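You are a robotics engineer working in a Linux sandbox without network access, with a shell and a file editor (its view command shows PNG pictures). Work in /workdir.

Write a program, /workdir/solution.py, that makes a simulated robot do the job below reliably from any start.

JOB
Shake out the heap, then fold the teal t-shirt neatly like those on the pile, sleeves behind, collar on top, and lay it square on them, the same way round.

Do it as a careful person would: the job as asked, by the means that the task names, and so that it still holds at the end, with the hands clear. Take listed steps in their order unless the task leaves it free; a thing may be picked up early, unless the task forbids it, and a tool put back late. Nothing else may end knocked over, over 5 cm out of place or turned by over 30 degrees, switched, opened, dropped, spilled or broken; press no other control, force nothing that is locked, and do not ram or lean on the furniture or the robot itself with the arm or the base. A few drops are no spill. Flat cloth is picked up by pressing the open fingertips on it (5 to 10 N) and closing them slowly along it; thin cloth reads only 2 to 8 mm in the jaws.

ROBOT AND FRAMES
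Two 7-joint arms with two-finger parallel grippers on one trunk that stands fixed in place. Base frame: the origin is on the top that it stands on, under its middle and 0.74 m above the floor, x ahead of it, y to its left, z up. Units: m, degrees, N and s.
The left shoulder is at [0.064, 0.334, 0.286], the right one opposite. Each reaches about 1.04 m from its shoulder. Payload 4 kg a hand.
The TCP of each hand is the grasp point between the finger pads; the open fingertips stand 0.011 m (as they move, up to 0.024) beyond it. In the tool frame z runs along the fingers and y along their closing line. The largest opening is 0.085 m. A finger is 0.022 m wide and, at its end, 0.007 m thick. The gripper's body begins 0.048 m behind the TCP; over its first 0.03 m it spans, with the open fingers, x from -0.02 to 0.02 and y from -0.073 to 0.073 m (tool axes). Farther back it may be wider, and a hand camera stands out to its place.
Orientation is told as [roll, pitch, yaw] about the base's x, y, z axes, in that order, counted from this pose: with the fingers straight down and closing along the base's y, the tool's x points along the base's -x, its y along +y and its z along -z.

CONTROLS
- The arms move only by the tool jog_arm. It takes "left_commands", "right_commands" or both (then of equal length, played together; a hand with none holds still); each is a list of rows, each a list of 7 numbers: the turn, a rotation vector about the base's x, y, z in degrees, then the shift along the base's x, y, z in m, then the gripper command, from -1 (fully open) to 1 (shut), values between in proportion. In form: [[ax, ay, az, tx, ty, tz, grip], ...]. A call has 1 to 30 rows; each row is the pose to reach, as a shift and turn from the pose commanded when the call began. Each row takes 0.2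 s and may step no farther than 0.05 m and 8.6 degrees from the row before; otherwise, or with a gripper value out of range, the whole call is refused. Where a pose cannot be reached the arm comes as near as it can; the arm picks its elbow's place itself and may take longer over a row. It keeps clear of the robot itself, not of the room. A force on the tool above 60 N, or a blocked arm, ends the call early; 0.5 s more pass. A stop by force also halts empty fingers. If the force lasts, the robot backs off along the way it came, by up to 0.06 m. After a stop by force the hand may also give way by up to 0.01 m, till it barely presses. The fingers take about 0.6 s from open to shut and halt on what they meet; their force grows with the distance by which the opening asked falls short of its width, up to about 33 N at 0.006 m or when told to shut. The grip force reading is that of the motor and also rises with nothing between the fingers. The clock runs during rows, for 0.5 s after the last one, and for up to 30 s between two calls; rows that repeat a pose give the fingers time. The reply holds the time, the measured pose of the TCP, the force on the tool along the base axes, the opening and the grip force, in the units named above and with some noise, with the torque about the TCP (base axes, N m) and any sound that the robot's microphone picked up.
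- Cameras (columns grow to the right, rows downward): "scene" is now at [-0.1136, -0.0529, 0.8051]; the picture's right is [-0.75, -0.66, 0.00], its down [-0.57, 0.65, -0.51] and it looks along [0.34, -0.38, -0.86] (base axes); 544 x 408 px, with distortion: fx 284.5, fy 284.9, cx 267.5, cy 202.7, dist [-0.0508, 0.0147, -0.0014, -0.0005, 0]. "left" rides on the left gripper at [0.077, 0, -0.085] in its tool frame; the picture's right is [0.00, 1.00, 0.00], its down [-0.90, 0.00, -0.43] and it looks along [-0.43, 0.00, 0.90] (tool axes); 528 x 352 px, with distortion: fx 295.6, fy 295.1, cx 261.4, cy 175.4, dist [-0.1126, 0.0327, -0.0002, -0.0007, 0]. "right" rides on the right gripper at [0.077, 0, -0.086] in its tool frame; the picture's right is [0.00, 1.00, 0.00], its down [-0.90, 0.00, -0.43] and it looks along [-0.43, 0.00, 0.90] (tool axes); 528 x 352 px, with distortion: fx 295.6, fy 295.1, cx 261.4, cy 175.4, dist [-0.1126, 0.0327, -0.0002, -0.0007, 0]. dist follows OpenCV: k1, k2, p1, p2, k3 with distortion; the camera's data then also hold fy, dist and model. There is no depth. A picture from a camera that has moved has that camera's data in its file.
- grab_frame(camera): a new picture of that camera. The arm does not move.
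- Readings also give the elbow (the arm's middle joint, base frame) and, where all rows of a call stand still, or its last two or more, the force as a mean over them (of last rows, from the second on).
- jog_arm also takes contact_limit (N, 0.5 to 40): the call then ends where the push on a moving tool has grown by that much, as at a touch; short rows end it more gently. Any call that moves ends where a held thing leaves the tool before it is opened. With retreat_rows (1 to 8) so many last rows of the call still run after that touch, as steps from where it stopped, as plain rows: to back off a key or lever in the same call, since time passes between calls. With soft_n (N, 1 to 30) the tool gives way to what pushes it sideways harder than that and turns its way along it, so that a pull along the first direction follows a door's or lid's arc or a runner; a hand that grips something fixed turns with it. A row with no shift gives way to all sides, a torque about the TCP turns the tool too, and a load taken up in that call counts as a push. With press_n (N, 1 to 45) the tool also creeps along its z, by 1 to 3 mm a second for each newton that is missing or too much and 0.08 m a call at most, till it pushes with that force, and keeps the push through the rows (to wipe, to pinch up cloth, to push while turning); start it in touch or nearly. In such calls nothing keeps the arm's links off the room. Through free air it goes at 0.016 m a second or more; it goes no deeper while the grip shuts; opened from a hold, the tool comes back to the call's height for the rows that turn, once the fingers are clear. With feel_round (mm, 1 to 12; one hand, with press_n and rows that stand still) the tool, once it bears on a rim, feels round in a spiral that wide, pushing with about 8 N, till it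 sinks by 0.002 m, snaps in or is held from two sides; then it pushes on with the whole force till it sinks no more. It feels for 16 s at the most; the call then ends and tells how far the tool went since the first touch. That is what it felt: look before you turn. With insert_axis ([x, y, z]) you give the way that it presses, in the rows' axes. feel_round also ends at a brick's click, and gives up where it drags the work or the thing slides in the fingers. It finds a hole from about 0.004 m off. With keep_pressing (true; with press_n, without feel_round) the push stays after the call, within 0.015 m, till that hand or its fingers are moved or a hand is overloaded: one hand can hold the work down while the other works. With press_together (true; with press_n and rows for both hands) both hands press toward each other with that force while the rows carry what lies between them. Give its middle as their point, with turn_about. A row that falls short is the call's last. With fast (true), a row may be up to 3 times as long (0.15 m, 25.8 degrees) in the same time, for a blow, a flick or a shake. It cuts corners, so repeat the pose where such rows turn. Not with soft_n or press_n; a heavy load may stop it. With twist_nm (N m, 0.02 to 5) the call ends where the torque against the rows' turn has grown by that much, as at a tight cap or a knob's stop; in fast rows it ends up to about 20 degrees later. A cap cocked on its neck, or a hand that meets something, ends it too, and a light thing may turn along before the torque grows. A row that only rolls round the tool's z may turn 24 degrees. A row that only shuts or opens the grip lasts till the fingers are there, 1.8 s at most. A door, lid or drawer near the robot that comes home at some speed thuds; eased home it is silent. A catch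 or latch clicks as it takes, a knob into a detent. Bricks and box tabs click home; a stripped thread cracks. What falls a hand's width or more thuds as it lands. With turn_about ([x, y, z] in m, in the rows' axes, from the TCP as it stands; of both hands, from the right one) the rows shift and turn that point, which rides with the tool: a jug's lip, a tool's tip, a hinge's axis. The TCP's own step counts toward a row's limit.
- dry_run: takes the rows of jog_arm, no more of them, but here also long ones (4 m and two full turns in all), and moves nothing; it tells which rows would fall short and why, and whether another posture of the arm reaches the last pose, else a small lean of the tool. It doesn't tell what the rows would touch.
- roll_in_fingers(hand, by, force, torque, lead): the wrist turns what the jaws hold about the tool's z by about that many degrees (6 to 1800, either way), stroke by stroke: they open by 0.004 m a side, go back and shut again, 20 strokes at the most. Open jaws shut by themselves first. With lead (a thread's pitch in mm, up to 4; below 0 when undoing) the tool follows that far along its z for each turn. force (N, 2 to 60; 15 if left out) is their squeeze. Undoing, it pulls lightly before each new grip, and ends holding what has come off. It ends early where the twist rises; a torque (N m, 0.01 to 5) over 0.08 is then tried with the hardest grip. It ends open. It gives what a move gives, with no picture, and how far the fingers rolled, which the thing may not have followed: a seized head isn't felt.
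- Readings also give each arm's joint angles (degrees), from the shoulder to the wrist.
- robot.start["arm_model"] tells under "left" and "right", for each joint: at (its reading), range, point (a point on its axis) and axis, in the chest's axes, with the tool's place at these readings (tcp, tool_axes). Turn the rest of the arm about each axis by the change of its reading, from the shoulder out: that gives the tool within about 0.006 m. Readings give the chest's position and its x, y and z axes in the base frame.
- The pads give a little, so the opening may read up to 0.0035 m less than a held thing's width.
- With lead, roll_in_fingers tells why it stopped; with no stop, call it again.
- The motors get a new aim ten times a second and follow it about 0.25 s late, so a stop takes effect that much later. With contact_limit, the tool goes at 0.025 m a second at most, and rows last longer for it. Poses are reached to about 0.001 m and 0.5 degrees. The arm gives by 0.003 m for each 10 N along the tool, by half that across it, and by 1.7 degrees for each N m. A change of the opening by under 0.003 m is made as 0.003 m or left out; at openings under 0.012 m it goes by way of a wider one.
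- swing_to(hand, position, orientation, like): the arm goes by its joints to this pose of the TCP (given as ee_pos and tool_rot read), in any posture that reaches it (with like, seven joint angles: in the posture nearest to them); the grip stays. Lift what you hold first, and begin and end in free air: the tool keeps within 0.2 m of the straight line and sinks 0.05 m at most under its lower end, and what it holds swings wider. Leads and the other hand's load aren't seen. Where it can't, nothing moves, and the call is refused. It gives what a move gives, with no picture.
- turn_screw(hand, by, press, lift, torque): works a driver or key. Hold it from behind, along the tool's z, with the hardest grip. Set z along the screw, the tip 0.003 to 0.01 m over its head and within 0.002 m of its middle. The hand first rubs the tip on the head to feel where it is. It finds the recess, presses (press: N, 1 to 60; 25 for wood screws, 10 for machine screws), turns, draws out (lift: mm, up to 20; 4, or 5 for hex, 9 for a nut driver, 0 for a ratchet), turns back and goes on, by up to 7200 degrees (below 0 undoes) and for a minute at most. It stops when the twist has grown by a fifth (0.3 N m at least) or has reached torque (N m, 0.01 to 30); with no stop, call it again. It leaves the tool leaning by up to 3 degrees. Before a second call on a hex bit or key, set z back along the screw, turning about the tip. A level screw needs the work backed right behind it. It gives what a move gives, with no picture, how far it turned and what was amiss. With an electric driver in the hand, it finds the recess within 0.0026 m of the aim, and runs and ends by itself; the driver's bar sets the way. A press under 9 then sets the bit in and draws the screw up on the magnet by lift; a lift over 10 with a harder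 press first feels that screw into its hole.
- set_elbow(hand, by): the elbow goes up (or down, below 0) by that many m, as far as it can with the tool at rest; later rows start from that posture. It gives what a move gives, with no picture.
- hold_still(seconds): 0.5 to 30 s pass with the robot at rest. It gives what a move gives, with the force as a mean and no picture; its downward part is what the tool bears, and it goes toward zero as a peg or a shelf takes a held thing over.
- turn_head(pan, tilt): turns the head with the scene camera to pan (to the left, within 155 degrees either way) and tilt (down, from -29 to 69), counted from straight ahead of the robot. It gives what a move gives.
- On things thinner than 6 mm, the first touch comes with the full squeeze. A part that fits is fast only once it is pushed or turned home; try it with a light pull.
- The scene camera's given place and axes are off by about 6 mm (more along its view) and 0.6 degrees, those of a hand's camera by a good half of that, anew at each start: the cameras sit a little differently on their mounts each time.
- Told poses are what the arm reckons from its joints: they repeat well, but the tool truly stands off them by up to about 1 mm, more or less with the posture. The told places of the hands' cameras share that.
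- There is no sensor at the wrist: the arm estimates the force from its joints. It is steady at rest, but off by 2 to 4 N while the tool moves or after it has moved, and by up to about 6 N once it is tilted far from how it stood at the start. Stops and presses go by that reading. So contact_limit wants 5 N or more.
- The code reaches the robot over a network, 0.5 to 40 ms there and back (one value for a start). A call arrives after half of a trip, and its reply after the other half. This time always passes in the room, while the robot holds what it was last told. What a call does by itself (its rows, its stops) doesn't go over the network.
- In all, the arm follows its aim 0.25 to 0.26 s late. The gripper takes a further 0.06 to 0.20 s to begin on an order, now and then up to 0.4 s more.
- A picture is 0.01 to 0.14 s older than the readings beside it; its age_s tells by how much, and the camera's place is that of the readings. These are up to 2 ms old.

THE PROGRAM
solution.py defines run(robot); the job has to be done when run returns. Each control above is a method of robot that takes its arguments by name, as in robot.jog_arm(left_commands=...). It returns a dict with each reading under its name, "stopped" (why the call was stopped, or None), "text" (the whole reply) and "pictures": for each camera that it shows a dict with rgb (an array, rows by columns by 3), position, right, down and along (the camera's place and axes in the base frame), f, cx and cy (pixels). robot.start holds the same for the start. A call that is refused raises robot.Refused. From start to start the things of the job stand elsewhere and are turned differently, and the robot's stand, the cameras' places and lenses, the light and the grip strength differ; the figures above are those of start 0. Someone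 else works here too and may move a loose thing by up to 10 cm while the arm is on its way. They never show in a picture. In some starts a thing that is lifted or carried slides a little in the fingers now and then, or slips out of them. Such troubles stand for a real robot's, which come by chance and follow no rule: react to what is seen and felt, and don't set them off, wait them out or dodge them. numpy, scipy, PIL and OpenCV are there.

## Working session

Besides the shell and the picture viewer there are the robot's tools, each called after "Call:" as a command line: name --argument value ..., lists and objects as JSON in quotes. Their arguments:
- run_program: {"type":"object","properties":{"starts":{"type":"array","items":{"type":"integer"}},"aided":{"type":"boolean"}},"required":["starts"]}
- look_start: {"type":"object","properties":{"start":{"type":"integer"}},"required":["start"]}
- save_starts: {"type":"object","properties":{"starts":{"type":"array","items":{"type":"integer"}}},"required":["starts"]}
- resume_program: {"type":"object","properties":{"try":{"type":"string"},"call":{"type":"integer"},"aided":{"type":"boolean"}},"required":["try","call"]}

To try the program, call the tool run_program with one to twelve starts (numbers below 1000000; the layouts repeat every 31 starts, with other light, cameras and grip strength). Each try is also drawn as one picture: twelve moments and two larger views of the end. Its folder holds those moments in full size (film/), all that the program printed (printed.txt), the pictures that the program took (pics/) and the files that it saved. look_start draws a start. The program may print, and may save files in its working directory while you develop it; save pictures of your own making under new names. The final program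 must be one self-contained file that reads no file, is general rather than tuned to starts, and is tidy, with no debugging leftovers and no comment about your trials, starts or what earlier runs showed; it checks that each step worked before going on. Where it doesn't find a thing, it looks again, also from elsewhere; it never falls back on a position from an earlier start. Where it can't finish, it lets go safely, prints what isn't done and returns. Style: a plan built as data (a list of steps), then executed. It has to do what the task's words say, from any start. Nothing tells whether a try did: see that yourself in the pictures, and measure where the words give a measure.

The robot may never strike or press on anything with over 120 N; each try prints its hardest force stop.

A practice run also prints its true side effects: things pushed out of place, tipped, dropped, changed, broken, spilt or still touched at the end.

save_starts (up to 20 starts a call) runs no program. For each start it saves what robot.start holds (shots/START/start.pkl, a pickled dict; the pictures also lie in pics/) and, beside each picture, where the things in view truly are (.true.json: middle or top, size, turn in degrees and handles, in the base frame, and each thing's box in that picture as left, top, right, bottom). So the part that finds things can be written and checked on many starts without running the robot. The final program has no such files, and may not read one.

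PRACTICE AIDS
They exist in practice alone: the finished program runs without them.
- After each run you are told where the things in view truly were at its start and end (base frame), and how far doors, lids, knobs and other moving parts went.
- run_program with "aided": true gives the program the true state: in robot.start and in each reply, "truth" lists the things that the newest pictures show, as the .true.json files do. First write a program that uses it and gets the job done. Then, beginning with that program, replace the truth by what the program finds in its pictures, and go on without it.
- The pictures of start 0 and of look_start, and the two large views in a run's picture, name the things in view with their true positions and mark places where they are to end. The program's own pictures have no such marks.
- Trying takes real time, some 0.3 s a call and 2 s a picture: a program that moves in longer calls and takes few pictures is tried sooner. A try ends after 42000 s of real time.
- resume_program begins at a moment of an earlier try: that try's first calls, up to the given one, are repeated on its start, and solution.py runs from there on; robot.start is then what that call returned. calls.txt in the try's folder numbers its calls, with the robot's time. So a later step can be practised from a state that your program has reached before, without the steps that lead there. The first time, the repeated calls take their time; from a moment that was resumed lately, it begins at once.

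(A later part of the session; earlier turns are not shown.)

```bash
cd /workdir; cat src/d_vision.py src/e_routes.py
```

```text
# ---------------------------------------------------------------- seeing

CLOTH_HEIGHT = 0.008        # of a lying edge, as seen from above


def behind_fingers(x, y):
    """Which rays of a hand camera may end on its open fingers."""
    return ((y > 0.10 + 0.6 * np.maximum(np.abs(x) - 0.49, 0))
            & (np.abs(x) > 0.28 + 0.45 * np.maximum(y - 0.28, 0)))


class Picture:
    """A camera's picture, and which of its pixels aren't covered by the robot."""

    def __init__(self, data, balls, radii, on_hand):
        self.data, self.position = data, np.array(data['position'])
        self.axes = np.array([data['right'], data['down'], data['along']]).T
        self.rgb = np.ascontiguousarray(data['rgb']).astype(np.float32)
        height, width = self.rgb.shape[:2]
        self.clear = np.zeros((height, width), np.float32)
        self.clear[2:-2, 2:-2] = 1
        depths = (balls - self.position) @ self.axes[:, 2]
        for pixel, depth, radius in zip(self.pixels(balls), depths, radii):
            if depth > 0.15 and pixel[0] > -9999:
                size = data['f'] * radius / depth
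                cv2.circle(self.clear, (int(pixel[0]), int(pixel[1])), int(1.15 * size), 0, -1)
        if on_hand:
            rows, columns = np.indices((height, width))
            self.clear[behind_fingers((columns - data['cx']) / data['f'],
                                      (rows - data['cy']) / data['f'])] = 0

    def pixels(self, points):
        data, local = self.data, (points - self.position) @ self.axes
        x, y = np.moveaxis(local[..., :2] / np.maximum(local[..., 2:], 1e-3), -1, 0)
        k1, k2, p1, p2, k3 = data.get('dist', np.zeros(5))
        r = x * x + y * y
        grown = 1 + r * (k1 + r * (k2 + r * k3))
        u = data['f'] * (x * grown + 2 * p1 * x * y + p2 * (r + 2 * x * x)) + data['cx']
        v = data.get('fy', data['f']) * (y * grown + p1 * (r + 2 * y * y) + 2 * p2 * x * y) + data['cy']
        return np.where((r < 2.2)[..., None], np.stack([u, v], -1), -9999).astype(np.float32)


class TopView:
    """A picture redrawn from above on a level plane, in a frame's rows (s) and columns (t)."""

    def __init__(self, picture, frame, height=CLOTH_HEIGHT, half=0.42, cell=0.002):
        self.picture, self.frame, self.height, self.cell = picture, frame, height, cell
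        self.ticks = np.arange(-half, half, cell)
        self.xy = frame.at(self.ticks[:, None], self.ticks[None, :])
        pixels = picture.pixels(lifted(self.xy, height))
        self.rgb = cv2.remap(picture.rgb, pixels, None, cv2.INTER_LINEAR)
        self.clear = cv2.remap(picture.clear, pixels, None, cv2.INTER_NEAREST) > 0
        self.inside = cv2.remap(np.ones_like(picture.clear), pixels, None, cv2.INTER_LINEAR) > 0.99
        red, green, blue = np.moveaxis(np.log(cv2.GaussianBlur(self.rgb, (0, 0), 0.8) + 6), -1, 0)
        self.green_over_red, self.green_over_blue = green - red, green - blue

    def morph(self, mask, operation, radius):
        size = 2 * max(1, round(radius / self.cell)) + 1
        disc = cv2.getStructuringElement(cv2.MORPH_ELLIPSE, (size, size))
        return cv2.morphologyEx(mask.astype(np.uint8), operation, disc) > 0

    @cached_property
    def teal(self):
        """Cells of the shirts' colour, cut halfway between that and what lies around it."""
        cool = (self.green_over_red > 0.3) & (np.abs(self.green_over_blue) < 0.4) & self.inside
        core = self.morph(cool, cv2.MORPH_ERODE, 0.012)
        if not core.any():
            return core
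        depth, hue = np.median(self.green_over_red[core]), np.median(self.green_over_blue[core])
        near = np.abs(self.green_over_blue - hue) < 0.3
        teal = (self.green_over_red > max(0.4 * depth, 0.2)) & near & self.inside
        return self.morph(teal, cv2.MORPH_OPEN, 0.004)

    @cached_property
    def cloth(self):
        """Teal cells, the print's blue, purple, red and green ones, and all that they enclose."""
        over_red, over_blue = self.green_over_red, self.green_over_blue
        vivid = ((over_blue < -0.3) | (over_red < -0.45) & (over_blue < 0.2)
                 | (over_red > 0.6) & (over_blue > 0.25))
        vivid = self.morph(vivid & self.clear, cv2.MORPH_OPEN, 0.004)
        vivid &= self.morph(self.teal, cv2.MORPH_DILATE, 0.025)
        return ndimage.binary_fill_holes(self.morph(self.teal | vivid, cv2.MORPH_CLOSE, 0.004))

    @cached_property
    def printed(self):
        return self.morph(self.cloth & ~self.teal & self.clear, cv2.MORPH_OPEN, 0.008)

    @cached_property
    def lower_print(self):
        """The print's blue, purple and red dots, which nothing on the table looks like."""
        return self.morph(self.printed & (self.green_over_blue < 0.2), cv2.MORPH_OPEN, 0.006)

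    def pieces(self, mask, least=0.002):
        """The connected parts of a mask that have some area, largest first."""
        labels, _ = ndimage.label(mask)
        areas = np.bincount(labels.ravel())[1:] * self.cell ** 2
        return [labels == i + 1 for i in np.argsort(-areas) if areas[i] > least]

    def garments(self):
        """The cloth, parted into the things that it makes up even if they touch; largest first."""
        cores, count = ndimage.label(self.morph(self.cloth, cv2.MORPH_ERODE, 0.04))
        joined_up, _ = ndimage.label(self.cloth)
        nearest = cores[tuple(ndimage.distance_transform_edt(
            cores == 0, return_distances=False, return_indices=True))]
        parts = [(nearest == i) & np.isin(joined_up, joined_up[cores == i])
                 for i in range(1, count + 1)]
        return sorted(parts, key=lambda part: -part.sum())

    def area(self, mask):
        return mask.sum() * self.cell ** 2

    def places_at(self, height):
        """Where the rays through the cells meet another level."""
        eye = self.picture.position
        return eye[:2] + (self.xy - eye[:2]) * (eye[2] - height) / (eye[2] - self.height)

    def covered_by(self, box, margin):
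        """The cells that a box stands on or hides."""
        return np.any([box.outside(self.places_at(z)) < margin
                       for z in (self.height, box.top / 2, box.top)], 0)

    def printed_anew(self, earlier):
        """The print, but for what an earlier view shows of it in the same place and colour."""
        places = self.places_at(earlier.height)
        same = earlier.sample(earlier.printed, places)
        for now, then in ((self.green_over_red, earlier.green_over_red),
                          (self.green_over_blue, earlier.green_over_blue)):
            same &= np.abs(now - earlier.sample(then, places)) < 0.4
        same = self.morph(self.morph(same, cv2.MORPH_OPEN, 0.006), cv2.MORPH_DILATE, 0.01)
        return self.morph(self.printed & ~same, cv2.MORPH_OPEN, 0.006)

    def outline(self, mask):
        """The edge of a mask's largest part, anticlockwise, about a cell from point to point."""
        contours, _ = cv2.findContours(mask.astype(np.uint8), cv2.RETR_EXTERNAL, cv2.CHAIN_APPROX_NONE)
        columns, rows = max(contours, key=cv2.contourArea)[:, 0].T
        points = ndimage.gaussian_filter1d(self.xy[rows, columns], 1.2, axis=0, mode='wrap')
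        x, y = points.T
        return points if (x * np.roll(y, -1) - y * np.roll(x, -1)).sum() > 0 else points[::-1]

    def sample(self, mask, xy):
        index = np.round((np.stack(self.frame.of(xy)) - self.ticks[0]) / self.cell).astype(int)
        return mask[tuple(np.clip(index, 0, len(self.ticks) - 1))]


@dataclass
class Corner:
    point: np.ndarray
    inward: np.ndarray
    angle: float


def corners(outline, reach=11):
    """The outward corners of an outline."""
    before, after = (unit(np.roll(outline, shift, 0) - outline) for shift in (reach, -reach))
    angle = (bearing(before) - bearing(after)) % 360
    sharp = (angle == ndimage.minimum_filter1d(angle, 2 * reach, mode='wrap')) & (angle < 150)
    return [Corner(outline[i], unit(before[i] + after[i]), angle[i]) for i in np.flatnonzero(sharp)]


def fit_box(outline, angle, swing=10):
    """The rectangle round an outline, turned from the given angle till the sides run along it."""
    def crookedness(way):
        s, t = Frame(np.zeros(2), way).of(outline)
        total = 0.0
        for along, across in ((s, t), (t, s)):
            middle = np.abs(across - (across.max() + across.min()) / 2) < 0.38 * np.ptp(across)
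            high = along > (along.max() + along.min()) / 2
            total += sum(((side - side.mean()) ** 2).sum()
                         for side in (along[middle & ~high], along[middle & high]) if len(side))
        return total
    frame = Frame(np.zeros(2), min(angle + np.arange(-swing, swing + 0.1, 0.5), key=crookedness))
    low, high = np.percentile(frame.of(outline), (0.5, 99.5), axis=1)
    return Box(frame.at(*(low + high) / 2), frame.angle, *(high - low))


def table_edges(picture, angle):
    """The rectangle at this angle whose edges best part the wooden top from the floor."""
    view = TopView(picture, Frame(np.zeros(2), angle), 0.0, half=1.1, cell=0.005)
    red_less, blue_less = view.green_over_red, view.green_over_blue
    yellow = blue_less + 1.5 * red_less
    teal = view.morph((red_less > 0.45) & view.inside, cv2.MORPH_OPEN, 0.01)
    ring = (view.morph(teal, cv2.MORPH_DILATE, 0.05) & ~view.morph(teal, cv2.MORPH_DILATE, 0.015)
            & view.inside)
    wood = np.percentile(blue_less[ring], 80)
    wooden = (blue_less > wood - 0.22) & (red_less < 0.12) & view.inside
    beyond = view.inside & (red_less < 0.15)
    steps = {}
    for axis, sign in itertools.product((0, 1), (-1, 1)):
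        def moved(image, cells):
            return np.roll(image, sign * cells, axis)
        step = (moved(yellow, 2) + moved(yellow, 3) - moved(yellow, -2) - moved(yellow, -3)) / 2
        step = np.clip(step, -0.12, 0.12) * (
            moved(wooden, 2) & moved(wooden, 3) & moved(beyond, -2) & moved(beyond, -3)
            & (moved(blue_less, -2) > wood / 3))
        steps[axis, sign] = step.T if axis else step
    cells, middle = np.argwhere(teal), len(view.ticks) // 2
    cells = cells[np.abs(cells - np.median(cells, 0)).max(1) < 72]
    inner_low = np.minimum(np.percentile(cells, 3, axis=0), middle - 12).astype(int)
    inner_high = np.maximum(np.percentile(cells, 97, axis=0) - 4, middle + 12).astype(int)
    low, high, support = np.maximum(inner_low - 32, 0), inner_high + 16, np.zeros((2, 2))
    for axis in (0, 1) * 3:
        down, up = (steps[axis, sign][:, low[1 - axis]:high[1 - axis]].sum(1) for sign in (-1, 1))
        low[axis] = 5 + np.argmax(down[5:inner_low[axis]])
        high[axis] = inner_high[axis] + np.argmax(up[inner_high[axis]:-5])
        support[:, axis] = down[low[axis]], up[high[axis]]
    ends = view.ticks[np.array([low, high])]
    unseen = support.argmin()           # the far end of the table is out of sight
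    ends.flat[unseen] = -0.27 if unseen < 2 else 0.27
    return (support.sum() - support.min(),
            Box(view.frame.at(*ends.mean(0)), angle, *(ends[1] - ends[0])))


def find_table(picture):
    def best(angles):
        return max((table_edges(picture, angle) for angle in angles), key=lambda pair: pair[0])[1]
    return best(best(np.arange(-44, 46, 2.0)).angle + np.arange(-1.5, 1.6, 0.5))


def farthest(values, places, place):
    """The most of an outline's positive values at a place across it; NaN where it has a gap."""
    near = (np.abs(places - place) < 0.004) & (values > 0.03)
    return values[near].max() if near.any() else np.nan


def level_of(first, second, xy):
    """The height at which two pictures agree best about what lies at some places."""
    def mismatch(height):
        colours = [cv2.remap(picture.rgb, picture.pixels(lifted(xy[None], height)), None, cv2.INTER_LINEAR)[0]
                   for picture in (first, second)]
        hues = [colour / (colour.sum(-1, keepdims=True) + 1) for colour in colours]
        return (hues[0] - hues[1]).var(0).sum()
    return min(np.arange(0.0, 0.12, 0.001), key=mismatch)


# ---------------------------------------------------------------- routes
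# A flat shirt's frame has its origin at the neck, with s running to the hem.

SHIRT_LENGTH, BODY_HALF, SLEEVE_HALF = 0.43, 0.16, 0.195
SLEEVE_AT = 0.11                            # s of the sleeves' tips
HEM_HOLD, SLEEVE_HOLD = 0.305, 0.43         # between the hands, with the cloth taut
EASIEST = np.array([0.42, 0.0])             # the middle of what both hands reach
PINCH_GAP = 0.045
TIP_HEIGHT = 0.03                           # of the TCP, with the fingertips just clear


class Tune:
    side_lean, side_rise, side_open, side_z, side_sweep = 35, 0.05, 0.022, 0.012, 0.03
    side_gap, side_inset, side_pull, tip_inset, side_slide = 0.042, 0.005, 0.005, 0.022, 0.0
    hem_gap, hem_inset, lay_lean, hem_crease, sleeve_crease = 0.045, 0.005, 30, -0.006, -0.012
    half_lean, half_rise, half_gap, half_inset, half_t, half_at = 0, 0.09, 0.045, 0.014, 0.067, 0.24
    half_sweep, half_z, half_wider = 0.035, 0.022, 0.003
    carry_sides, carry_inset, carry_gap, carry_lean, carry_back, carry_z = False, 0.03, 0.06, 20, 0.062, 0.045
    tuck_turn, tuck_slide, tuck_to, tuck_lean, tuck_back, tuck_inset, tuck_gap = 90, 1.0, 0.023, 30, 0.01, 0.005, 0.042


def ground(pile, xy, margin=0.0):
    return pile.top if np.min(pile.outside(xy)) < margin else 0.0


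def fingertips(xy, yaw, gap):
    return Frame(xy, yaw).at(0.0, np.array([-1, 1]) * (gap / 2 + 0.004))


def on_one_level(pile, xy, inward, gap):
    """A pinch, moved along its closing line till it doesn't straddle the pile's edge."""
    for shift in sorted(np.arange(-0.01, 0.045, 0.005), key=abs):
        beside = pile.outside(fingertips(xy + shift * inward, bearing(inward) + 90, gap))
        if (beside > 0.016).all() or (beside < 0).all():
            return xy + shift * inward
    return xy


def pinch_keys(pile, xy, yaw, gap=PINCH_GAP, slack=0.0, thickness=0.0, slide=(0.0, 0.0)):
    low = ground(pile, fingertips(xy, yaw, gap), 0.012) + thickness + TIP_HEIGHT
    return [Key(lifted(xy + slide, z), yaw, gap, freedom='pinch', slack=slack, slide=np.array(slide))
            for z in (max(HOVER, low + 0.12), low)]


def release_keys(last, gap, away=(0.0, 0.0)):
    opened = replace(last, gap=gap)
    return [opened] + [replace(opened, point=last.point + lifted(away, z))
                       for z in (0.0, HOVER - TIP_HEIGHT)]


def hold_keys(holds, step=0.045, turn=0):
    """Keys for both hands from rows of middle x, y, z, the way faced and the hands' distance."""
    keys = {hand: [] for hand in HANDS}
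    for *middle, facing, distance in holds:
        for hand, side in zip(HANDS, (0.5, -0.5)):
            point = middle + lifted(side * distance * heading(facing + 90), 0.0)
            keys[hand].append(Key(point, facing + 90 + turn, step=step))
    return keys


def blend(start, goal):
    """Holds that lead from one to another in short strides, turning the short way."""
    change = np.array(goal, float) - start
< truncated lines 299-346 >
...pend([*self.frame.at(share * self.run), height, facing, width])
        keys = hold_keys(holds, 0.04, self.turn())
        ahead = heading(self.frame.angle) * (self.turn() == 0)
        for track in keys.values():
            for key in track:
                key.point[2] = max(key.point[2], ground(pile, key.point[:2], 0.03) + 0.035)
            track[-2].lean, track[-1].lean = 0.5 * Tune.lay_lean * ahead, Tune.lay_lean * ahead
            if not self.tucked:
                track += release_keys(track[-1], 0.03, 0.025 * ahead)
        return self.with_tucks(keys, pile) if self.tucked else keys

    def with_tucks(self, keys, pile):
        """Add keys that fold the held corners over onto the pile, one hand after the other."""
        for hand in HANDS:
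            track, waiting = keys[hand], keys[other_hand(hand)]
            held = track[-1]
            side = np.sign(self.frame.of(held.point[:2])[1])
            outward = side * heading(self.frame.angle + 90)
            goal = self.frame.at(self.run - Tune.tuck_back, side * Tune.tuck_to)
            fold = arch_keys(pile, held, goal, Tune.side_z, 0.04, Tune.tuck_lean * bool(self.turn()), Tune.side_sweep * bool(self.turn()))
            if self.turn():
                track += fold + [replace(fold[-1], point=held.point + [0, 0, 0.14], lean=15 * outward)]
                waiting += [replace(waiting[-1], lean=-15 * outward)] * (len(fold) + 1)
            else:
                for key, share in zip(fold, (0.2, 0.5, 0.8, 1, 1, 1, 1, 1)):
                    key.lean = held.lean * 0.7 + share * 20 * outward
                fold[-1].point = fold[-1].point + lifted(0.05 * outward, 0.0)
                track += fold
        return keys

    def route(self, grips, pile, gap, slack):
        """The whole way from the pinch to letting go, and how many of its keys are the lift."""
        lift = self.lift_keys(grips, pile, gap, slack)
        keys = joined(lift, self.lay_keys(pile, lift['left'][-1].yaw - 90 - self.turn()))
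        return solve(keys, pile), len(lift['left'])


def arch_keys(pile, first, goal, thickness, rise, lean, sweep):
    """Carry an edge over in an arch from a key, and let it go with the wrist leaning ahead."""
    start, keys = first.point[:2], []
    ahead, last = unit(goal - start), ground(pile, goal, 0.025) + thickness + TIP_HEIGHT
    for share, up in ((0.08, 0.45), (0.3, 0.88), (0.55, 1.0), (0.82, 0.62), (1, 0)):
        z = first.point[2] + np.sqrt(share) * (last - first.point[2]) + up * rise
        keys.append(Key(lifted(start + share * (goal - start), z), first.yaw,
                        lean=share * lean * ahead, step=0.03))
    return keys + release_keys(keys[-1], Tune.side_open, sweep * ahead)


def side_tracks(flat, side, edges, creases, pile):
    """Fold a side onto the back by its sleeve and its hem corner, given as (s, distance out)."""
    tracks, gap, inward = [], Tune.side_gap, heading(flat.angle - 90 * side)
    for (s, out), crease, pull in zip(edges, creases, (-1, 1)):
        start = on_one_level(pile, flat.at(s, side * (out - Tune.side_inset)), inward, gap)
        slide = Tune.side_slide * gap / 2
        goal = flat.at(s + pull * Tune.side_pull, side * (2 * crease + gap - slide) - flat.of(start)[1])
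        keys = pinch_keys(pile, start, flat.angle, gap, slide=slide * inward)
        tracks.append(keys + arch_keys(pile, keys[-1], goal, Tune.side_z, Tune.side_rise,
                                       Tune.side_lean, Tune.side_sweep))
    return tracks


def half_tracks(flat, shoulders, pile, onto_pile):
    """Fold the collar half onto the hem half by the shoulders, given as (s, t).

    A hem half that lies on the pile is first drawn back till the fold meets the pile's edge.
    """
    tracks, gap = [], Tune.half_gap
    for s, t in shoulders:
        grip, wider = s + Tune.half_inset, np.sign(t) * Tune.half_wider
        keys = pinch_keys(pile, flat.at(grip, t), flat.angle + 90, gap)
        if onto_pile:
            free = pile.length + 0.006 - grip - gap / 2
            yaw = keys[0].yaw + wrap(pile.angle - flat.angle)
            back = pile.at(0.085 - pile.length / 2 - free, t)
            keys += [Key(lifted(flat.at(grip + 0.02, t), pile.top + 0.12), yaw, step=0.03),
                     Key(lifted(back, pile.top + 0.185), yaw, step=0.02)]
            goal, rise = pile.at(free + 0.032 - pile.length / 2, t + wider), 0.03
        else:
            goal = flat.at(2 * (Tune.half_at + 0.016) - grip - gap, t + wider)
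            rise = Tune.half_rise
        tracks.append(keys + arch_keys(pile, keys[-1], goal, Tune.half_z, rise, Tune.half_lean,
                                       Tune.half_sweep))
    return tracks


def carry_tracks(folded, pile):
    """Lift the folded shirt by its open end, through all layers, and lay it on the pile fold first."""
    gap, fold = Tune.carry_gap, -folded.length / 2
    if Tune.carry_sides:
        grip, out, turn = folded.length / 2 - Tune.carry_back, folded.width / 2 - Tune.carry_inset, 90
        held, apart = grip, 2 * out - gap
    else:
        grip, out, turn = folded.length / 2 - 0.012 - Tune.carry_inset, 0.066, 0
        held, apart = grip - gap / 2, 2 * out + 0.004
    hang = held - fold
    top = hang + pile.top + 0.07
    holds = [np.array([*folded.at(fold + share * hang), z, folded.angle, apart])
             for share, z in ((0.85, 0.55 * hang), (0.35, hang + 0.01), (0.25, top))]
    holds += blend(holds[-1], [*pile.at(fold + 0.008), top, pile.angle, apart])
    for share, up in ((0.04, 1.0), (0.35, 0.86), (0.72, 0.55), (0.95, 0.2), (1.0, 0.0)):
        z = pile.top + Tune.carry_z + up * (hang - 0.03)
        holds.append([*pile.at(fold + share * (hang + 0.008)), z, holds[-1][3], apart])
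    tracks, ahead = [], heading(pile.angle)
    for track, side in zip(hold_keys(holds, 0.03, turn).values(), (1, -1)):
        slide = -side * gap / 2 * heading(folded.angle + 90) * Tune.carry_sides
        keys = pinch_keys(pile, folded.at(grip, side * out), folded.angle + 90 + turn, gap, thickness=0.012, slide=slide)
        away = 0.015 * side * heading(pile.angle + 90) if Tune.carry_sides else 0.03 * ahead
        for key, share in zip(track[-3:], (0.4, 0.8, 1)):
            key.lean = share * Tune.carry_lean * unit(away)
        tracks.append(keys + track + release_keys(track[-1], 0.03, away))
    return tracks


# ---------------------------------------------------------------- where to lay the shirt

def mirrored(points):
    return np.array([(s, side * t) for s, t in points for side in (1, -1)])


NECK_AT = 0.035                             # from where the hands start to lay it
FLAT_EDGE = np.array([(0, 0.055), (0.04, 0.13), (0.11, 0.215), (0.17, 0.2), (0.22, 0.16),
                      (0.29, 0.16), (0.36, 0.16), (0.42, 0.16)]) + [NECK_AT, 0]
FLAT_GRIPS = mirrored([(0.03, 0.07), (0.11, 0.215), (0.4, 0.15), (0.43, 0.07)]) + [NECK_AT, 0]
SHAKEN_RUN, SHAKEN_END = 0.29, 0.34         # the hands' way, and their distance at its end
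SHAKEN_EDGE = np.array([(0.0, 0.15), (0.04, 0.16), (0.12, 0.16), (0.2, 0.16), (SHAKEN_RUN, 0.17)])
SHAKEN_HEM = mirrored([(0.042, 0.152)])


class Places:
    """Frames all over the table, in rows that follow the pile, with what speaks against each."""

    def __init__(self, table, pile, edge, grips, forward, turn):
        ticks = np.arange(-45, 46) * 0.02
        origins = pile.at(ticks[:, None], ticks[None, :]).reshape(-1, 2)
        origins = origins[(table.outside(origins) < 0.02) & (origins[:, 0] > 0) & (norm(origins) < 0.8)]
        angles = wrap(pile.angle + np.arange(0, 360, 10))
        self.origins = np.repeat(origins, len(angles), 0)
        self.angles = np.tile(angles, len(origins))
        middle = Frame(self.origins, self.angles).at(edge[:, 0].mean())
        askew = np.abs(wrap(self.angles + (0 if forward else 180) - 0.5 * bearing(middle)))
        keep = (askew < turn) & (table.outside(middle) < -0.1) & (middle[:, 0] > 0.1)
        self.origins, self.angles = self.origins[keep], self.angles[keep]
        self.cloth, held = self.points(mirrored(np.vstack([edge, edge[1::2] / [1, 3]]))), self.points(grips)
        reach = np.stack([norm(held - SHOULDER[hand][:2]) for hand in HANDS])
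        s, t = Frame(self.origins[:, None], self.angles[:, None]).of(POSTS[:, :2])
        beside = np.max([np.abs(t) - np.interp(s, *edge.T), edge[0, 0] - s, s - edge[-1, 0]], 0)
        self.cost = ((askew[keep] / 70) ** 2 + (norm(middle[keep] - EASIEST) / 0.3) ** 2
                     + ramp(table.outside(self.cloth), -0.04, 0.04).sum(-1)
                     + 2 * ramp(beside - POSTS[:, 2], 0.05, -0.01).sum(-1)
                     + (ramp(reach, 0.3, 0.13) + ramp(reach, 0.55, 0.75)).min(0).sum(-1)
                     + 0.3 * ramp(reach, 0.6, 0.95).max(0).sum(-1)
                     + ramp(norm(held[..., None, :] - POSTS[:, :2]) - POSTS[:, 2], 0.13, 0.05).sum((-1, -2)))

    def points(self, local):
        return Frame(self.origins[:, None], self.angles[:, None]).at(*local.T)

    def best(self, count, apart):
        """Some of the cheapest frames that aren't much alike, with their costs."""
        cost, found = self.cost.copy(), []
        while len(found) < count and np.isfinite(cost).any():
            i = cost.argmin()
            found.append((Frame(self.origins[i], self.angles[i]), cost[i]))
            cost[(norm(self.origins - self.origins[i]) < apart)
                 & (np.abs(wrap(self.angles - self.angles[i])) < 15)] = np.inf
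        return found


def cheapest(candidates, cost_of):
    """The candidate with the least sum of its given and its worked out cost."""
    best, least = None, np.inf
    for candidate, cost in candidates:
        if cost + 2.5 < least:
            cost += cost_of(candidate, least - cost)
            if cost < least:
                best, least = candidate, cost
    return best, least


def frames_over_pile(pile):
    """Frames that put the hem half on the pile, with costs for being short of square on it."""
    frames = []
    for short, aside, turn in itertools.product((0.045, 0.025, 0.005, -0.015), (0.0, 0.012), (0, -4, 4, -8, 8)):
        hem = Frame(pile.at(pile.length / 2 - short, 0.0), pile.angle + turn)
        for side in {np.sign(aside), -np.sign(aside)}:
            frames.append((Frame(hem.at(-SHIRT_LENGTH, side * aside), hem.angle),
                           8 + ((0.045 - short) / 0.025) ** 2 + (aside / 0.008) ** 2 + (turn / 2) ** 2))
    return frames


def plan_flat_lay(table, pile, forward):
    """Where to fold: clear of the pile if there is room, else with the hem half square on it."""
    def lay_at(frame):
        over = bool(pile.outside(frame.at(0.33)) < 0)
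        return Lay(frame, forward, SHIRT_LENGTH, SHIRT_LENGTH, HEM_HOLD - 0.015 * over,
                   np.inf, 0.035 + over * (pile.top + 0.005), over)

    def effort(frame, enough):
        lay = lay_at(frame)
        cost = solve(lay.lay_keys(pile), pile).cost
        flat = Frame(frame.at(NECK_AT), frame.angle)
        shoulders = [(0.02, Tune.half_t), (0.02, -Tune.half_t)]
        edges = [(SLEEVE_AT, 0.21), (0.39, 0.155)][:2 - lay.tucked]
        later = [half_tracks(flat, shoulders, pile, lay.tucked)]
        later += [side_tracks(flat, side, edges, [0.08, 0.09], pile) for side in (1, -1)]
        if not lay.tucked:
            later.append(carry_tracks(Box(flat.at(0.34), flat.angle, pile.length, pile.width), pile))
        for tracks in later:
            if cost < enough:
                cost += 0.5 * min(solve_either(tracks, pile).cost, 10 * TOO_HARD)
        return cost

    places = Places(table, pile, FLAT_EDGE, FLAT_GRIPS, forward, 85)
    places.cost += ramp(pile.outside(places.cloth).min(-1), 0.05, 0.02)
    frame, cost = cheapest(places.best(8, 0.03), effort)
    if forward and cost > 2 * TOO_HARD:
        def near_posts(frame):
            return ramp(norm(frame.at(*FLAT_GRIPS.T)[:, None] - POSTS[:, :2]) - POSTS[:, 2], 0.07, 0.01).sum()
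        over = sorted(((frame, cost + 2 * near_posts(frame)) for frame, cost in frames_over_pile(pile)),
                      key=lambda pair: pair[1])
        frame, cost = min((frame, cost), cheapest(over[:14], effort), key=lambda pair: pair[1])
    return frame and replace(lay_at(frame), cost=cost)


def hem_grips(hem, lay, deeper):
    """Where to pinch a hem, given its left and right corner as seen from the shirt's outside."""
    across = unit(hem[0] - hem[1])
    inward = heading(bearing(across) - 90)
    back, aside = (0.018, Tune.tuck_inset + deeper) if lay.turn() else (Tune.hem_inset + deeper, 0.022)
    return hem + back * inward + np.outer([-aside, aside], across)


def spreads(hem, front, flat_lays, pile, deeper=0.0):
    """The ways to take a hem by its corners and lay the shirt face down, and their costs."""
    options, homes = [], np.array([SHOULDER[hand][:2] for hand in HANDS])
    for order in sorted((slice(None), slice(None, None, -1)), key=lambda order: (norm(hem[order] - homes) ** 2).sum()):
        lay = flat_lays[bool(heading(bearing(hem[order][0] - hem[order][1]) - 90) @ front > 0)]
        if lay and lay.cost < min([option[0] for option in options] + [8 * TOO_HARD]):
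            gap = Tune.tuck_gap if lay.turn() else Tune.hem_gap
            route, count = lay.route(hem_grips(hem, lay, deeper)[order], pile, gap, 20)
            options.append((route.cost + lay.cost, lay, route, count))
    return min(options, key=lambda option: option[0], default=(np.inf, None, None, 0))


def plan_shaken_lay(table, pile, flat_lays):
    """Where to lay the shaken shirt so that its hem can be taken, whichever side is up."""
    candidates = []
    for forward in (True, False):
        places = Places(table, pile, SHAKEN_EDGE, SHAKEN_HEM, forward, 110)
        hem = places.points(mirrored([(0.04, 0.16), (0.04, 0.08), (0.04, 0.0)])[:-1])
        ends = places.points(mirrored([(SHAKEN_RUN, SHAKEN_END / 2)])[::1 if forward else -1])
        reach = norm(ends - np.array([SHOULDER[hand][:2] for hand in HANDS]))
        places.cost += (ramp(pile.outside(hem), 0.09, 0.045).sum(-1)
                        + ramp(table.outside(hem), -0.06, 0.0).sum(-1)
                        + 0.4 * (pile.outside(places.cloth) < 0.04).sum(-1)
                        + 2 * (ramp(reach, 0.3, 0.13) + ramp(reach, 0.6, 0.8)).sum(-1))
        candidates += [(Lay(frame, forward, 0.31, SHAKEN_RUN, SLEEVE_HOLD, SHAKEN_END, 0.06), cost)
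                       for frame, cost in places.best(14, 0.1)]
    least = min(lay.cost for lay in flat_lays.values() if lay)

    def effort(lay, enough):
        cost = solve(lay.lay_keys(pile), pile).cost
        for front in heading(lay.frame.angle + np.array([0, 180])):
            if cost < enough:
                cost += 0.5 * (spreads(lay.frame.at(*SHAKEN_HEM.T), front, flat_lays, pile)[0] - least)
        return cost

    lay, cost = cheapest(sorted(candidates, key=lambda pair: pair[1]), effort)
    return lay and replace(lay, cost=cost)
```

```bash
cd /workdir; cat src/f_steps.py src/g_plan.py src/z_dev.py src/v6.py src/build.sh
```

```text
# ---------------------------------------------------------------- the steps

STRETCH_FORCE = 5.0
SHAKE = [(0.1, -0.03), (-0.01, 0.005)] * 2 + [(0.0, 0.0)] * 3       # out and up, row by row
MOVED = 0.03
PRINT_AREA = 0.002                          # of the print on a folded shirt, at the least
FRONT_AREA = 0.0008                         # this much of its lower dots shows that the front is up


def ring(middle, radius):
    return middle + radius * heading(np.arange(0, 360, 30))


def bounds(points, margin):
    """Points round a cloud of points, a margin out from it."""
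    ways = heading(np.arange(0, 360, 30))
    return points[(points @ ways.T).argmax(0)] + margin * ways


class Job:
    """What is known of the scene, and the steps that the plan is made of."""

    def __init__(self, robot):
        self.rig = Rig(robot)
        self.table = self.pile = self.pile_view = None
        self.around = None          # points round the shirt, as last seen or laid
        self.shaken_lay = None      # where to lay it once it is shaken out
        self.flat_lays = {}         # where to lay it for folding, going forward or not
        self.view = None            # the newest view from above
        self.laid = None            # the frame along which the shirt was last laid
        self.flat = None            # the shirt's own frame, once it lies flat
        self.outline = None         # its edge, but for what the pile confuses
        self.on_pile = False        # whether its hem half lies on the pile
        self.deeper = 0.0           # how much farther in to pinch, after a miss

    # ---- looking

    def look(self, points, angle=0.0, height=CLOTH_HEIGHT, shun=None):
        hand = self.rig.stand_over(points, shun)
        middle = (points.min(0) + points.max(0)) / 2
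        self.view = TopView(self.rig.picture(hand), Frame(middle, angle), height)
        return self.view, hand

    def survey(self):
        """Find the table and all teal cloth with the head's camera; gives points round the cloth."""
        rig = self.rig
        pan, tilt = rig.state['head pan, tilt']
        for turn in (None, 0, 50, -50, 100, -100):
            if turn is not None:
                rig.travel({hand: rig.rests(hand)[-1] for hand in HANDS})
                rig.call('turn_head', pan=float(np.clip(pan + turn, -150, 150)), tilt=tilt)
            picture = rig.picture('scene')
            view = TopView(picture, Frame(np.zeros(2), 0.0), 0.02, half=1.0, cell=0.005)
            cloth = np.any([np.zeros_like(view.clear)] + view.pieces(view.teal), 0)
            if view.area(cloth) > 0.025 and norm(np.ptp(view.xy[cloth], axis=0)) > 0.3:
                self.table = self.table or find_table(picture)
                return bounds(view.xy[cloth], 0.04)
        raise Trouble("I can't see the heap and the pile")

    def pile_in(self, view, near):
        """The filled outline and the print of the printed, oblong thing nearest to a place."""
        found = [(norm(view.xy[whole].mean(0) - near), whole, whole & view.printed)
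                 for whole in view.garments()
                 if view.area(whole & view.printed) > PRINT_AREA and view.area(whole) < 0.075]
        if not found:
            raise Trouble("I can't make out the pile", 'find')
        return min(found, key=lambda thing: thing[0])[1:]

    def measure_pile(self, near):
        """Find the pile's edges from above, and its height from how its print shifts."""
        rig = self.rig
        view, hand = self.look(ring(near, 0.19), height=0.04)
        whole, printed = self.pile_in(view, near)
        if self.pile is None:
            goals = {each: rig.pose(each) for each in HANDS}
            across = lifted(heading(goals[hand][3] + 90), 0.0)
            shifted = [goals[hand] + np.r_[way * across, 0, 0, 0] for way in (0.11, -0.11)]
            goals[hand] = min(shifted, key=lambda pose: Arm(hand, pose).strain() + Arm(hand, pose).crowding(
                Arm(other_hand(hand), goals[other_hand(hand)]).balls))
            rig.travel(goals)
            top = level_of(view.picture, rig.picture(hand), view.xy[view.morph(printed, cv2.MORPH_DILATE, 0.008)])
        else:
            top = self.pile.top
        view = TopView(view.picture, view.frame, 0.7 * top)
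        whole, printed = self.pile_in(view, near)
        to_collar = view.xy[whole].mean(0) - view.xy[printed].mean(0)
        self.pile = rig.pile = replace(fit_box(view.outline(whole), bearing(to_collar), 20), top=top)
        self.pile_view = TopView(view.picture, self.pile, top, half=0.16)

    def shirt_in(self, view):
        """The loose shirt's cells, print included, and those of its print."""
        pile = view.covered_by(self.pile, 0.012)
        parts = [part for part in view.pieces(view.cloth) if view.area(part & ~pile) > 0.004]
        if not parts:
            raise Trouble("I can't see the shirt", 'find')
        return parts[0], parts[0] & view.printed_anew(self.pile_view) & view.lower_print

    def look_at_shirt(self, angle=0.0, height=CLOTH_HEIGHT):
        """A view of the whole shirt, taken anew from elsewhere if some of it is hidden."""
        shun = None
        for _ in range(3):
            view, hand = self.look(self.around, angle, height, shun)
            shirt, printed = self.shirt_in(view)
            loose = shirt & ~view.covered_by(self.pile, 0.012)
            self.around = bounds(view.xy[loose], 0.03)
            rim = view.morph(loose, cv2.MORPH_DILATE, 0.006) & ~view.morph(shirt, cv2.MORPH_DILATE, 0.002)
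            if (~view.clear[rim]).mean() < 0.15:
                break
            shun = hand if shun is None else None
        outline = view.outline(shirt)
        self.outline = outline[~view.sample(view.covered_by(self.pile, 0.01), outline)]
        return view, shirt, printed

    def out(self, side, station):
        """How far the flat shirt's edge lies from its axis."""
        s, t = self.flat.of(self.outline)
        return farthest(side * t, s, station)

    def centre(self, stations):
        """Set the shirt's frame at its collar, midway between its sides."""
        for _ in range(2):
            self.flat = Frame(self.flat.at(self.flat.of(self.outline)[0].min()), self.flat.angle)
            middles = np.array([(self.out(1, s) - self.out(-1, s)) / 2 for s in stations])
            s, t = stations[np.isfinite(middles)], middles[np.isfinite(middles)]
            if self.on_pile:
                s, t = np.c_[np.array([s, t]), np.tile(self.flat.of(self.laid.origin), (2, 1)).T]
            if len(s) < 2:
                raise Trouble("I can't make out the shirt's sides", 'shake')
            slope = np.mean((s - s.mean()) * t) / (s.var() + 0.001)
            self.flat = Frame(self.flat.at(0.0, t.mean() - slope * s.mean()),
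                              self.flat.angle + np.degrees(np.arctan(slope)))

    def hem_corner(self, side):
        s, t = self.flat.of(self.outline)
        corner = np.argmax(np.where(side * t > 0.1, s + side * t, -1))
        return s[corner], side * t[corner]

    def shift_under(self, hand, xy):
        """By about how much the cloth round a point lies otherwise than in the last view."""
        then = self.view
        now = TopView(self.rig.picture(hand), Frame(xy, 0.0), then.height, half=0.1)
        seen = now.clear & then.sample(then.clear & ~then.covered_by(self.pile, 0.02), now.xy)
        differ = (now.teal != then.sample(then.teal, now.xy)) & seen & ~now.covered_by(self.pile, 0.02)
        return 2 * now.cell * ndimage.distance_transform_edt(differ)[norm(now.xy - xy) < 0.04].max()

    def free_corners(self, view, shirt):
        beside = ~view.covered_by(self.pile, 0.02)
        return [corner for corner in corners(view.outline(shirt)) if view.sample(beside, corner.point)]

    # ---- handling

    def hold(self):
        """The middle between the hands, the way that they face and their distance."""
        left, right = (self.rig.pose(hand)[:3] for hand in HANDS)
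        return np.array([*(left + right) / 2, bearing(left - right) - 90, norm(left - right)])

    def route_on(self, keys):
        """A route that goes on from where the hands are, with the cameras on the same sides."""
        for hand, track in keys.items():
            pose = self.rig.pose(hand)
            turn = 180 * round((pose[3] - track[0].yaw) / 180)
            here = Key(pose[:3], pose[3], lean=pose[4:], freedom='fixed')
            keys[hand] = [here] + [replace(key, yaw=key.yaw + turn) for key in track]
        return solve(keys, self.pile, turns=(0,))

    def stretch(self, lay):
        """Draw the hands apart till the cloth is taut; gives the hold."""
        for attempt in range(4):
            hold = self.hold()
            wider = hold_keys([[*hold[:4], lay.width + 0.1]], turn=lay.turn())
            self.rig.play(self.rig.rows(self.route_on(wider), 1), contact_limit=STRETCH_FORCE)
            if not all(self.rig.holds(hand) for hand in HANDS):
                raise Trouble('the shirt slipped out as it was drawn taut')
            if self.hold()[4] > 0.93 * lay.width or attempt and self.hold()[4] < hold[4] + 0.012:
                break
        return self.hold()

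    def shake(self, hold, slack):
        rows, frame = {}, Frame(np.zeros(2), hold[3])
        way = np.sign(frame.of(EASIEST - hold[:2])[0]) or 1.0
        for hand, inward in zip(HANDS, (-slack / 2, slack / 2)):
            moves = [lifted(frame.at(way * out, inward), up) for out, up in SHAKE]
            rows[hand] = np.r_[self.rig.pose(hand), 0] + np.pad(moves, ((0, 0), (0, 4)))
        self.rig.arrive(rows, fast=True)

    def grasp(self, route, firm=True):
        """Go over a route's pinches, see that the cloth is still there and take it."""
        self.rig.approach(route)
        for hand, keys in route.keys.items():
            if self.shift_under(hand, keys[1].point[:2]) > MOVED:
                raise Trouble('the shirt has been moved', 'find')
        self.rig.pinch(route, firm)

    def shake_and_lay(self, lay, route, lift_count):
        """Pick the shirt up by two points, draw it taut, shake it and lay it down."""
        rig = self.rig
        self.grasp(route)
        self.laid = lay.frame
        self.around = bounds(lay.frame.at(*mirrored(FLAT_EDGE * [lay.run / SHIRT_LENGTH, 1]).T), 0.04)
        rig.follow(route, 2, lift_count)
        rig.raise_elbows()
        hold = self.stretch(lay)
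        self.shake(hold, 0.012)
        lay = replace(lay, width=hold[4] - 0.008)
        rig.follow(self.route_on(lay.lay_keys(self.pile, hold[3])), 1)
        return hold[4]

    def run_tracks(self, tracks, firm=True):
        route = solve_either(tracks, self.pile)
        self.grasp(route, firm)
        self.rig.follow(route, 2)

    def let_go(self):
        """Put down what the hands hold, open them and raise them clear of the cloth."""
        rig = self.rig
        holding = [hand for hand in HANDS if rig.holds(hand)]
        keys = {}
        for hand in HANDS:
            pose = rig.pose(hand)
            here = Key(pose[:3], pose[3], max(rig.gap[hand], 0.035), pose[4:])
            keys[hand] = [replace(here, point=lifted(pose[:2], max(pose[2], HOVER)))] * 4
            if hand in holding:
                low = replace(here, point=lifted(pose[:2], min(pose[2], 0.1)), gap=0.0)
                keys[hand] = [low] + release_keys(low, 0.035)
        rig.play(rig.rows(self.route_on(keys), 1))
        if holding:
            self.around = ring(np.mean([rig.pose(hand)[:2] for hand in holding], 0), 0.3)

    # ---- steps

    def get_ready(self):
        self.rig.travel({hand: self.rig.rests(hand)[2] for hand in HANDS})

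    def find(self):
        cloth = self.survey()
        view, _ = self.look(cloth, height=0.03)
        whole, _ = self.pile_in(view, self.pile.origin if self.pile else view.frame.origin)
        self.measure_pile(view.xy[whole].mean(0))
        self.around = bounds(view.xy[self.shirt_in(view)[0] & ~view.covered_by(self.pile, 0.025)], 0.04)
        self.flat_lays = {forward: plan_flat_lay(self.table, self.pile, forward) for forward in (True, False)}
        self.shaken_lay = plan_shaken_lay(self.table, self.pile, self.flat_lays)

    def shake_out(self):
        view, shirt, _ = self.look_at_shirt()
        lay = self.shaken_lay
        pairs = sorted(itertools.combinations(self.free_corners(view, shirt), 2),
                       key=lambda pair: -norm(pair[0].point - pair[1].point))
        grips = np.array([corner.point + (Tune.tip_inset + self.deeper) * corner.inward for corner in pairs[0]])
        route, count = min((lay.route(order, self.pile, PINCH_GAP, 60) for order in (grips, grips[::-1])),
                           key=lambda option: option[0].cost)
        self.shake_and_lay(lay, route, count)

    def spread(self):
        view, shirt, printed = self.look_at_shirt(self.laid.angle)
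        s, t = self.laid.of(self.outline)
        low = s < s.min() + 0.12
        hem = np.array([self.outline[low][np.argmax(side * t[low] - 1.3 * s[low])] for side in (1, -1)])
        if not 0.25 < norm(hem[0] - hem[1]) < 0.35:
            raise Trouble("the hem doesn't lie out straight", 'shake')
        inward = heading(bearing(hem[0] - hem[1]) - 90)
        front = inward if view.area(printed) > FRONT_AREA else -inward
        _, lay, route, count = spreads(hem, front, self.flat_lays, self.pile, self.deeper)
        self.shake_and_lay(lay, route, count)
        self.flat, self.laid = lay.frame, Frame(lay.frame.at(lay.run), lay.frame.angle + 180)
        self.on_pile = lay.tucked

    def measure_flat(self):
        view, shirt, printed = self.look_at_shirt(self.flat.angle)
        self.centre(np.r_[0.012, 0.02, 0.028, np.arange(0.23, 0.39, 0.02)[:0 if self.on_pile else None]])
        widths = np.array([self.out(1, s) + self.out(-1, s) for s in (0.06, 0.12, 0.25, 0.3, 0.36)])
        if self.on_pile:
            length, least = self.flat.of(self.laid.origin)[0] + 0.02, [0.18, 0.27, 0, 0, 0]
        else:
            length, least = np.mean([self.hem_corner(side)[0] for side in (1, -1)]), [0.22, 0.31, 0.27, 0.27, 0.26]
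        if length < 0.38 or (widths < least).any():
            raise Trouble("the shirt doesn't lie flat", 'spread')
        if view.area(printed) > FRONT_AREA:
            raise Trouble('the shirt lies face up', 'spread')

    def fold_side(self, side):
        flat, half = self.flat, self.pile.width / 2
        stations, edges = [SLEEVE_AT] + ([] if self.on_pile else [self.hem_corner(side)[0] - 0.018]), []
        for station in stations:
            outs = np.arange(0.12, np.nan_to_num(self.out(side, station), nan=0.13), 0.001)
            edges.append((station, max(outs[self.table.outside(flat.at(station, side * outs)) < -0.018], default=0.12) - self.deeper))
        creases = half + np.array([Tune.sleeve_crease, Tune.hem_crease][:len(stations)])
        if side < 0:
            opposite = np.array([self.out(1, min(station, stations[-1] - 0.02 * (not self.on_pile))) for station in stations])
            shift = opposite - (half + np.array([-0.001, -0.004][:len(stations)]))
            creases -= np.where(np.abs(shift) < 0.035, shift, 0.012 * (1 - Tune.side_slide))
        self.run_tracks(side_tracks(flat, side, edges, creases, self.pile), firm=False)
        self.look_at_shirt(self.flat.angle)

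    def fold_half(self):
        self.centre(np.arange(0.05, 0.15 if self.on_pile else 0.39, 0.02))
        s, t = self.flat.of(self.outline)
        shoulders = []
        for side in (1, -1):
            out = min(Tune.half_t, np.nan_to_num(self.out(side, 0.05), nan=1) - 0.014)
            shoulders.append((s[np.abs(t - side * out) < 0.003].min() + self.deeper / 2, side * out))
        self.run_tracks(half_tracks(self.flat, shoulders, self.pile, self.on_pile))
        self.around = ring(self.pile.origin if self.on_pile else self.flat.at(0.34), 0.17)

    def lay_on_pile(self):
        if self.on_pile:
            return
        view, shirt, _ = self.look_at_shirt(self.flat.angle, 0.018)
        whole = min(view.garments(), key=lambda part: norm(view.xy[part].mean(0) - self.flat.at(0.34)))
        self.run_tracks(carry_tracks(fit_box(view.outline(whole), self.flat.angle), self.pile))

    def check(self):
        self.look(ring(self.pile.origin, 0.17), self.pile.angle, self.pile.top + 0.02)



# ---------------------------------------------------------------- the plan

@dataclass
class Step:
    name: str
    aim: str
    action: object
    fallback: str       # the step to go back to, unless the trouble names another
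    arguments: tuple = ()


PLAN = [
    Step('ready', 'bring the arms into their working posture', Job.get_ready, 'find'),
    Step('find', 'find the heap and the pile', Job.find, 'find'),
    Step('shake', 'shake out the heap', Job.shake_out, 'shake'),
    Step('spread', 'lay the shirt out face down', Job.spread, 'shake'),
    Step('measure', 'see that it lies flat', Job.measure_flat, 'spread'),
    Step('left side', 'fold one side and its sleeve onto the back', Job.fold_side, 'measure', (1,)),
    Step('right side', 'fold the other side onto the back', Job.fold_side, 'right side', (-1,)),
    Step('half', 'fold it in half, collar on top', Job.fold_half, 'half'),
    Step('stack', 'lay it square on the pile', Job.lay_on_pile, 'stack'),
    Step('check', 'see that it lies square on the pile', Job.check, 'check'),
]
MOST_SETBACKS = 2


def run(robot):
    job, names = Job(robot), [step.name for step in PLAN]
    index = setbacks = 0
    while index < len(PLAN):
        step = PLAN[index]
        try:
            step.action(job, *step.arguments)
            index, job.deeper = index + 1, 0.0
        except Trouble as trouble:
            job.let_go()
            setbacks += 1
            if setbacks > MOST_SETBACKS:
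                print(f'Giving up, as {trouble}. Not done:', '; '.join(s.aim for s in PLAN[index:]))
                return
            if isinstance(trouble, Missed):
                job.deeper += 0.012
            else:
                index = names.index(trouble.then or step.fallback)

# ================================================================ DEV
import time, traceback
_LOG=open('log.txt','w',buffering=1); _T0=time.time(); _JOB=[None]; _N=[0]; _STEP=['']
def _r(x):
    if isinstance(x,np.ndarray): return np.round(x,3).tolist()
    if isinstance(x,(float,np.floating)): return round(float(x),3)
    return x
def log(*a):
    t=_JOB[0].rig.state['time_s'] if _JOB[0] else 0
    print('%6.1f %5.0f'%(t,time.time()-_T0),*[_r(x) for x in a],file=_LOG)
def _hands(rig):
    return ' '.join('%s w%.4f g%.0f z%.3f F%s'%(h[0],rig.state[h+'_width'],rig.state[h+'_gripper_force'],rig.state[h+'_ee_pos'][2],rig.state[h+'_contact_force']) for h in HANDS)
_call=Rig.call
def _call2(self,name,**a):
    try: out=_call(self,name,**a)
    except Trouble as e: log('   REFUSED',name,a.get('hand'),_r(np.array(a.get('position',0))),str(e)[:260]); raise
    if out.get('stopped'): log('   STOP',name,out['stopped'][:120])
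    for l in out.get('text','').split('\n'):
        if name!='set_elbow' and 'out of reach' in l or 'sound' in l or 'heard' in l or 'short' in l: log('   NOTE',l[:200])
    if name=='set_elbow' or name=='swing_to' and self.elbow_drift(a['hand'])>0.03: log('  ',name,a['hand'],self.elbow_drift(a['hand']),self.state[a['hand']+'_joint angles'])
    if name=='jog_arm':
        for h in HANDS:
            e=norm(Arm(h,self.pose(h)).elbow-self.state[h+'_elbow'])
            if e>0.13 and h+'_commands' in a: log('   elbow off',h,e,'twist',round(float(Arm(h,self.pose(h)).twist)),self.state[h+'_joint angles'])
    if name=='grab_frame' and self.state.get(a['camera']+'_ee_pos',[0,0,1])[2]>0.22:
        for t in out.get('truth') or []:
            if t['name']=='teal t-shirt': log('   truth own',t['own_corners'],'neck',t['neck'],'top',t['top_z'],'open',t['lies_open'],*(['corners',t['corners']] if _STEP[0] in ('stack','check') else []))
    return out
Rig.call=_call2
def _after(cls,name,f):
    g=getattr(cls,name)
    def w(self,*a,**k):
        out=g(self,*a,**k); f(self,out,*a,**k); return out
    setattr(cls,name,w)
_after(Rig,'work_fingers',lambda s,o,h,g,**k:len(g)>1 and log('   regrip',_hands(s)))
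_after(Rig,'pinch',lambda s,o,*a,**k:log('   pinched',_hands(s)))
_after(Job,'stretch',lambda s,o,*a:log('   taut',o[4],_hands(s.rig)))
_after(Job,'measure_pile',lambda s,o,*a:log('   pile',s.pile.origin,s.pile.angle,s.pile.length,s.pile.width,s.pile.top))
_ct=carry_tracks
def carry_tracks(f,*a): log('   folded',f.origin,f.angle,f.length,f.width); return _ct(f,*a)
_app=Rig.approach
def _app2(self,route):
    log('   route %.1f'%route.cost,*['%s at %s yaw %.0f lean %.0f/%.0f'%(h[0],_r(p[1,:2]),p[1,3],norm(p[1,4:]),norm(p[:,4:]).max()) for h,p in route.poses.items()])
    if _JOB[0] is not None and getattr(_JOB[0],'_view',None) is not None:
        v,name=_JOB[0]._view; im=cv2.imread(name)
        if im is not None:
            for h,p in route.poses.items():
                def px(xy): return tuple(int(round((v.ticks[-1]-c)/v.cell)) for c in v.frame.of(xy)[::-1])
                d=0.022*heading(p[1,3]+90); cv2.line(im,px(p[1,:2]-d),px(p[1,:2]+d),(0,0,255) if h=='left' else (255,0,255),1)
                cv2.circle(im,px(p[1,:2]),2,(0,0,255),-1)
            cv2.imwrite(name,im)
    return _app(self,route)
Rig.approach=_app2
def _saved(job,out,*a,**k):
    v=out[0]; _N[0]+=1; name='v%02d_%s.png'%(_N[0],_STEP[0].replace(' ',''))
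    im=v.rgb[...,::-1].astype(np.uint8).copy(); im[~v.clear]//=2
    if job.pile is not None: im[(np.abs(job.pile.outside(v.xy))<0.001)&(np.indices(im.shape[:2]).sum(0)%6<2)]=(0,255,255)
    cv2.imwrite(name,im[::-1,::-1]); job._view=(v,name); log('   look',name,out[1],'eye',v.picture.position)
_after(Job,'look',_saved)
def _widths(job,*a,**k):
    s,t=job.flat.of(job.outline)
    log('   outline s',s.min(),s.max(),' '.join('%.2f:%.0f/%.0f'%(st,-1000*job.out(-1,st),1000*job.out(1,st)) for st in (0.03,0.06,0.12,0.18,0.24,0.3,0.36,0.4)))
_after(Job,'fold_side',_widths); _after(Job,'centre',_widths)
_after(Job,'shift_under',lambda s,o,*a:log('   shift',a[0],o))
for _s in PLAN:
    def _mk(st):
        def act(job,*a):
            _JOB[0]=job; _STEP[0]=st.name; log('STEP',st.name)
            try: return getattr(job,name)(*a)
            except Trouble as e: log('TROUBLE',e,'->',e.then,_hands(job.rig)); raise
            except Exception: log(traceback.format_exc()); raise
        name=st.action.__name__; return act
    _s.action=_mk(_s)
_IDS=@IDS@
def which(robot):
    t=[t for t in robot.start.get('truth') or [] if 'folded' in t['name']]
    if not t: return -1
    return min(_IDS,key=lambda s:np.abs(np.array(_IDS[s])-t[0]['centre'][:2]).sum())
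_run=run
def run(robot):
    if 'variant' in globals(): variant(which(robot))
    _run(robot); log('END')
def _aim(job,*a,**k):
    log('   lays',{k:(_r(v.frame.origin),_r(v.frame.angle),v.forward,_r(v.cost)) for k,v in dict(job.flat_lays,shaken=job.shaken_lay).items() if v})
_after(Job,'find',_aim)
_A=dict(tuck_turn=0,tuck_to=0.032)
_V={1:dict(side_slide=1.0),
    2:dict(tuck_slide=0.0,tuck_inset=0.012,side_slide=1.0,tuck_to=0.015),
    4:dict(tuck_lean=15,tuck_to=0.012,tuck_back=0.02,side_pull=0.02),
    6:dict(tuck_lean=45,tuck_back=0.0,side_slide=1.0,sleeve_crease=-0.02),
    16:dict(tuck_to=0.03,side_slide=1.0,side_pull=0.02),
    18:dict(tuck_gap=0.034,tuck_to=0.02,side_slide=1.0,side_rise=0.07),
    21:dict(_A,tuck_back=0.025,sleeve_crease=-0.02),
    26:dict(side_slide=1.0,tuck_to=0.018),
    5:dict(carry_inset=0.03,carry_gap=0.06),
    13:dict(carry_inset=0.025,carry_gap=0.08,half_at=0.235,side_slide=1.0),
    20:dict(carry_sides=True,carry_gap=0.045,carry_inset=0.01,side_slide=1.0),
    17:dict(carry_sides=True,carry_gap=0.05,carry_inset=0.016,carry_back=0.07)}
def variant(s):
    d=_V.get(s,{})
    for k,x in d.items(): setattr(Tune,k,x)
    log('variant',s,d)
#!/bin/bash
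# build.sh            -> clean solution.py ; build.sh dev [variant.py] -> with logging
cd /workdir/src
cat a_head.py b_arm.py c_robot.py d_vision.py e_routes.py f_steps.py g_plan.py > /tmp/sol.py
if [ "$1" = dev ]; then
python3 - "$2" <<'P'
import sys
ids=open('/workdir/dev/piles.py').read().split('\n')[0][4:]
open('/tmp/sol.py','a').write(open('z_dev.py').read().replace('@IDS@',ids)+(open(sys.argv[1]).read() if sys.argv[1] else ''))
P
fi
cp /tmp/sol.py ../solution.py; python3 -m py_compile ../solution.py && wc -l ../solution.py; rm -rf ../__pycache__
```

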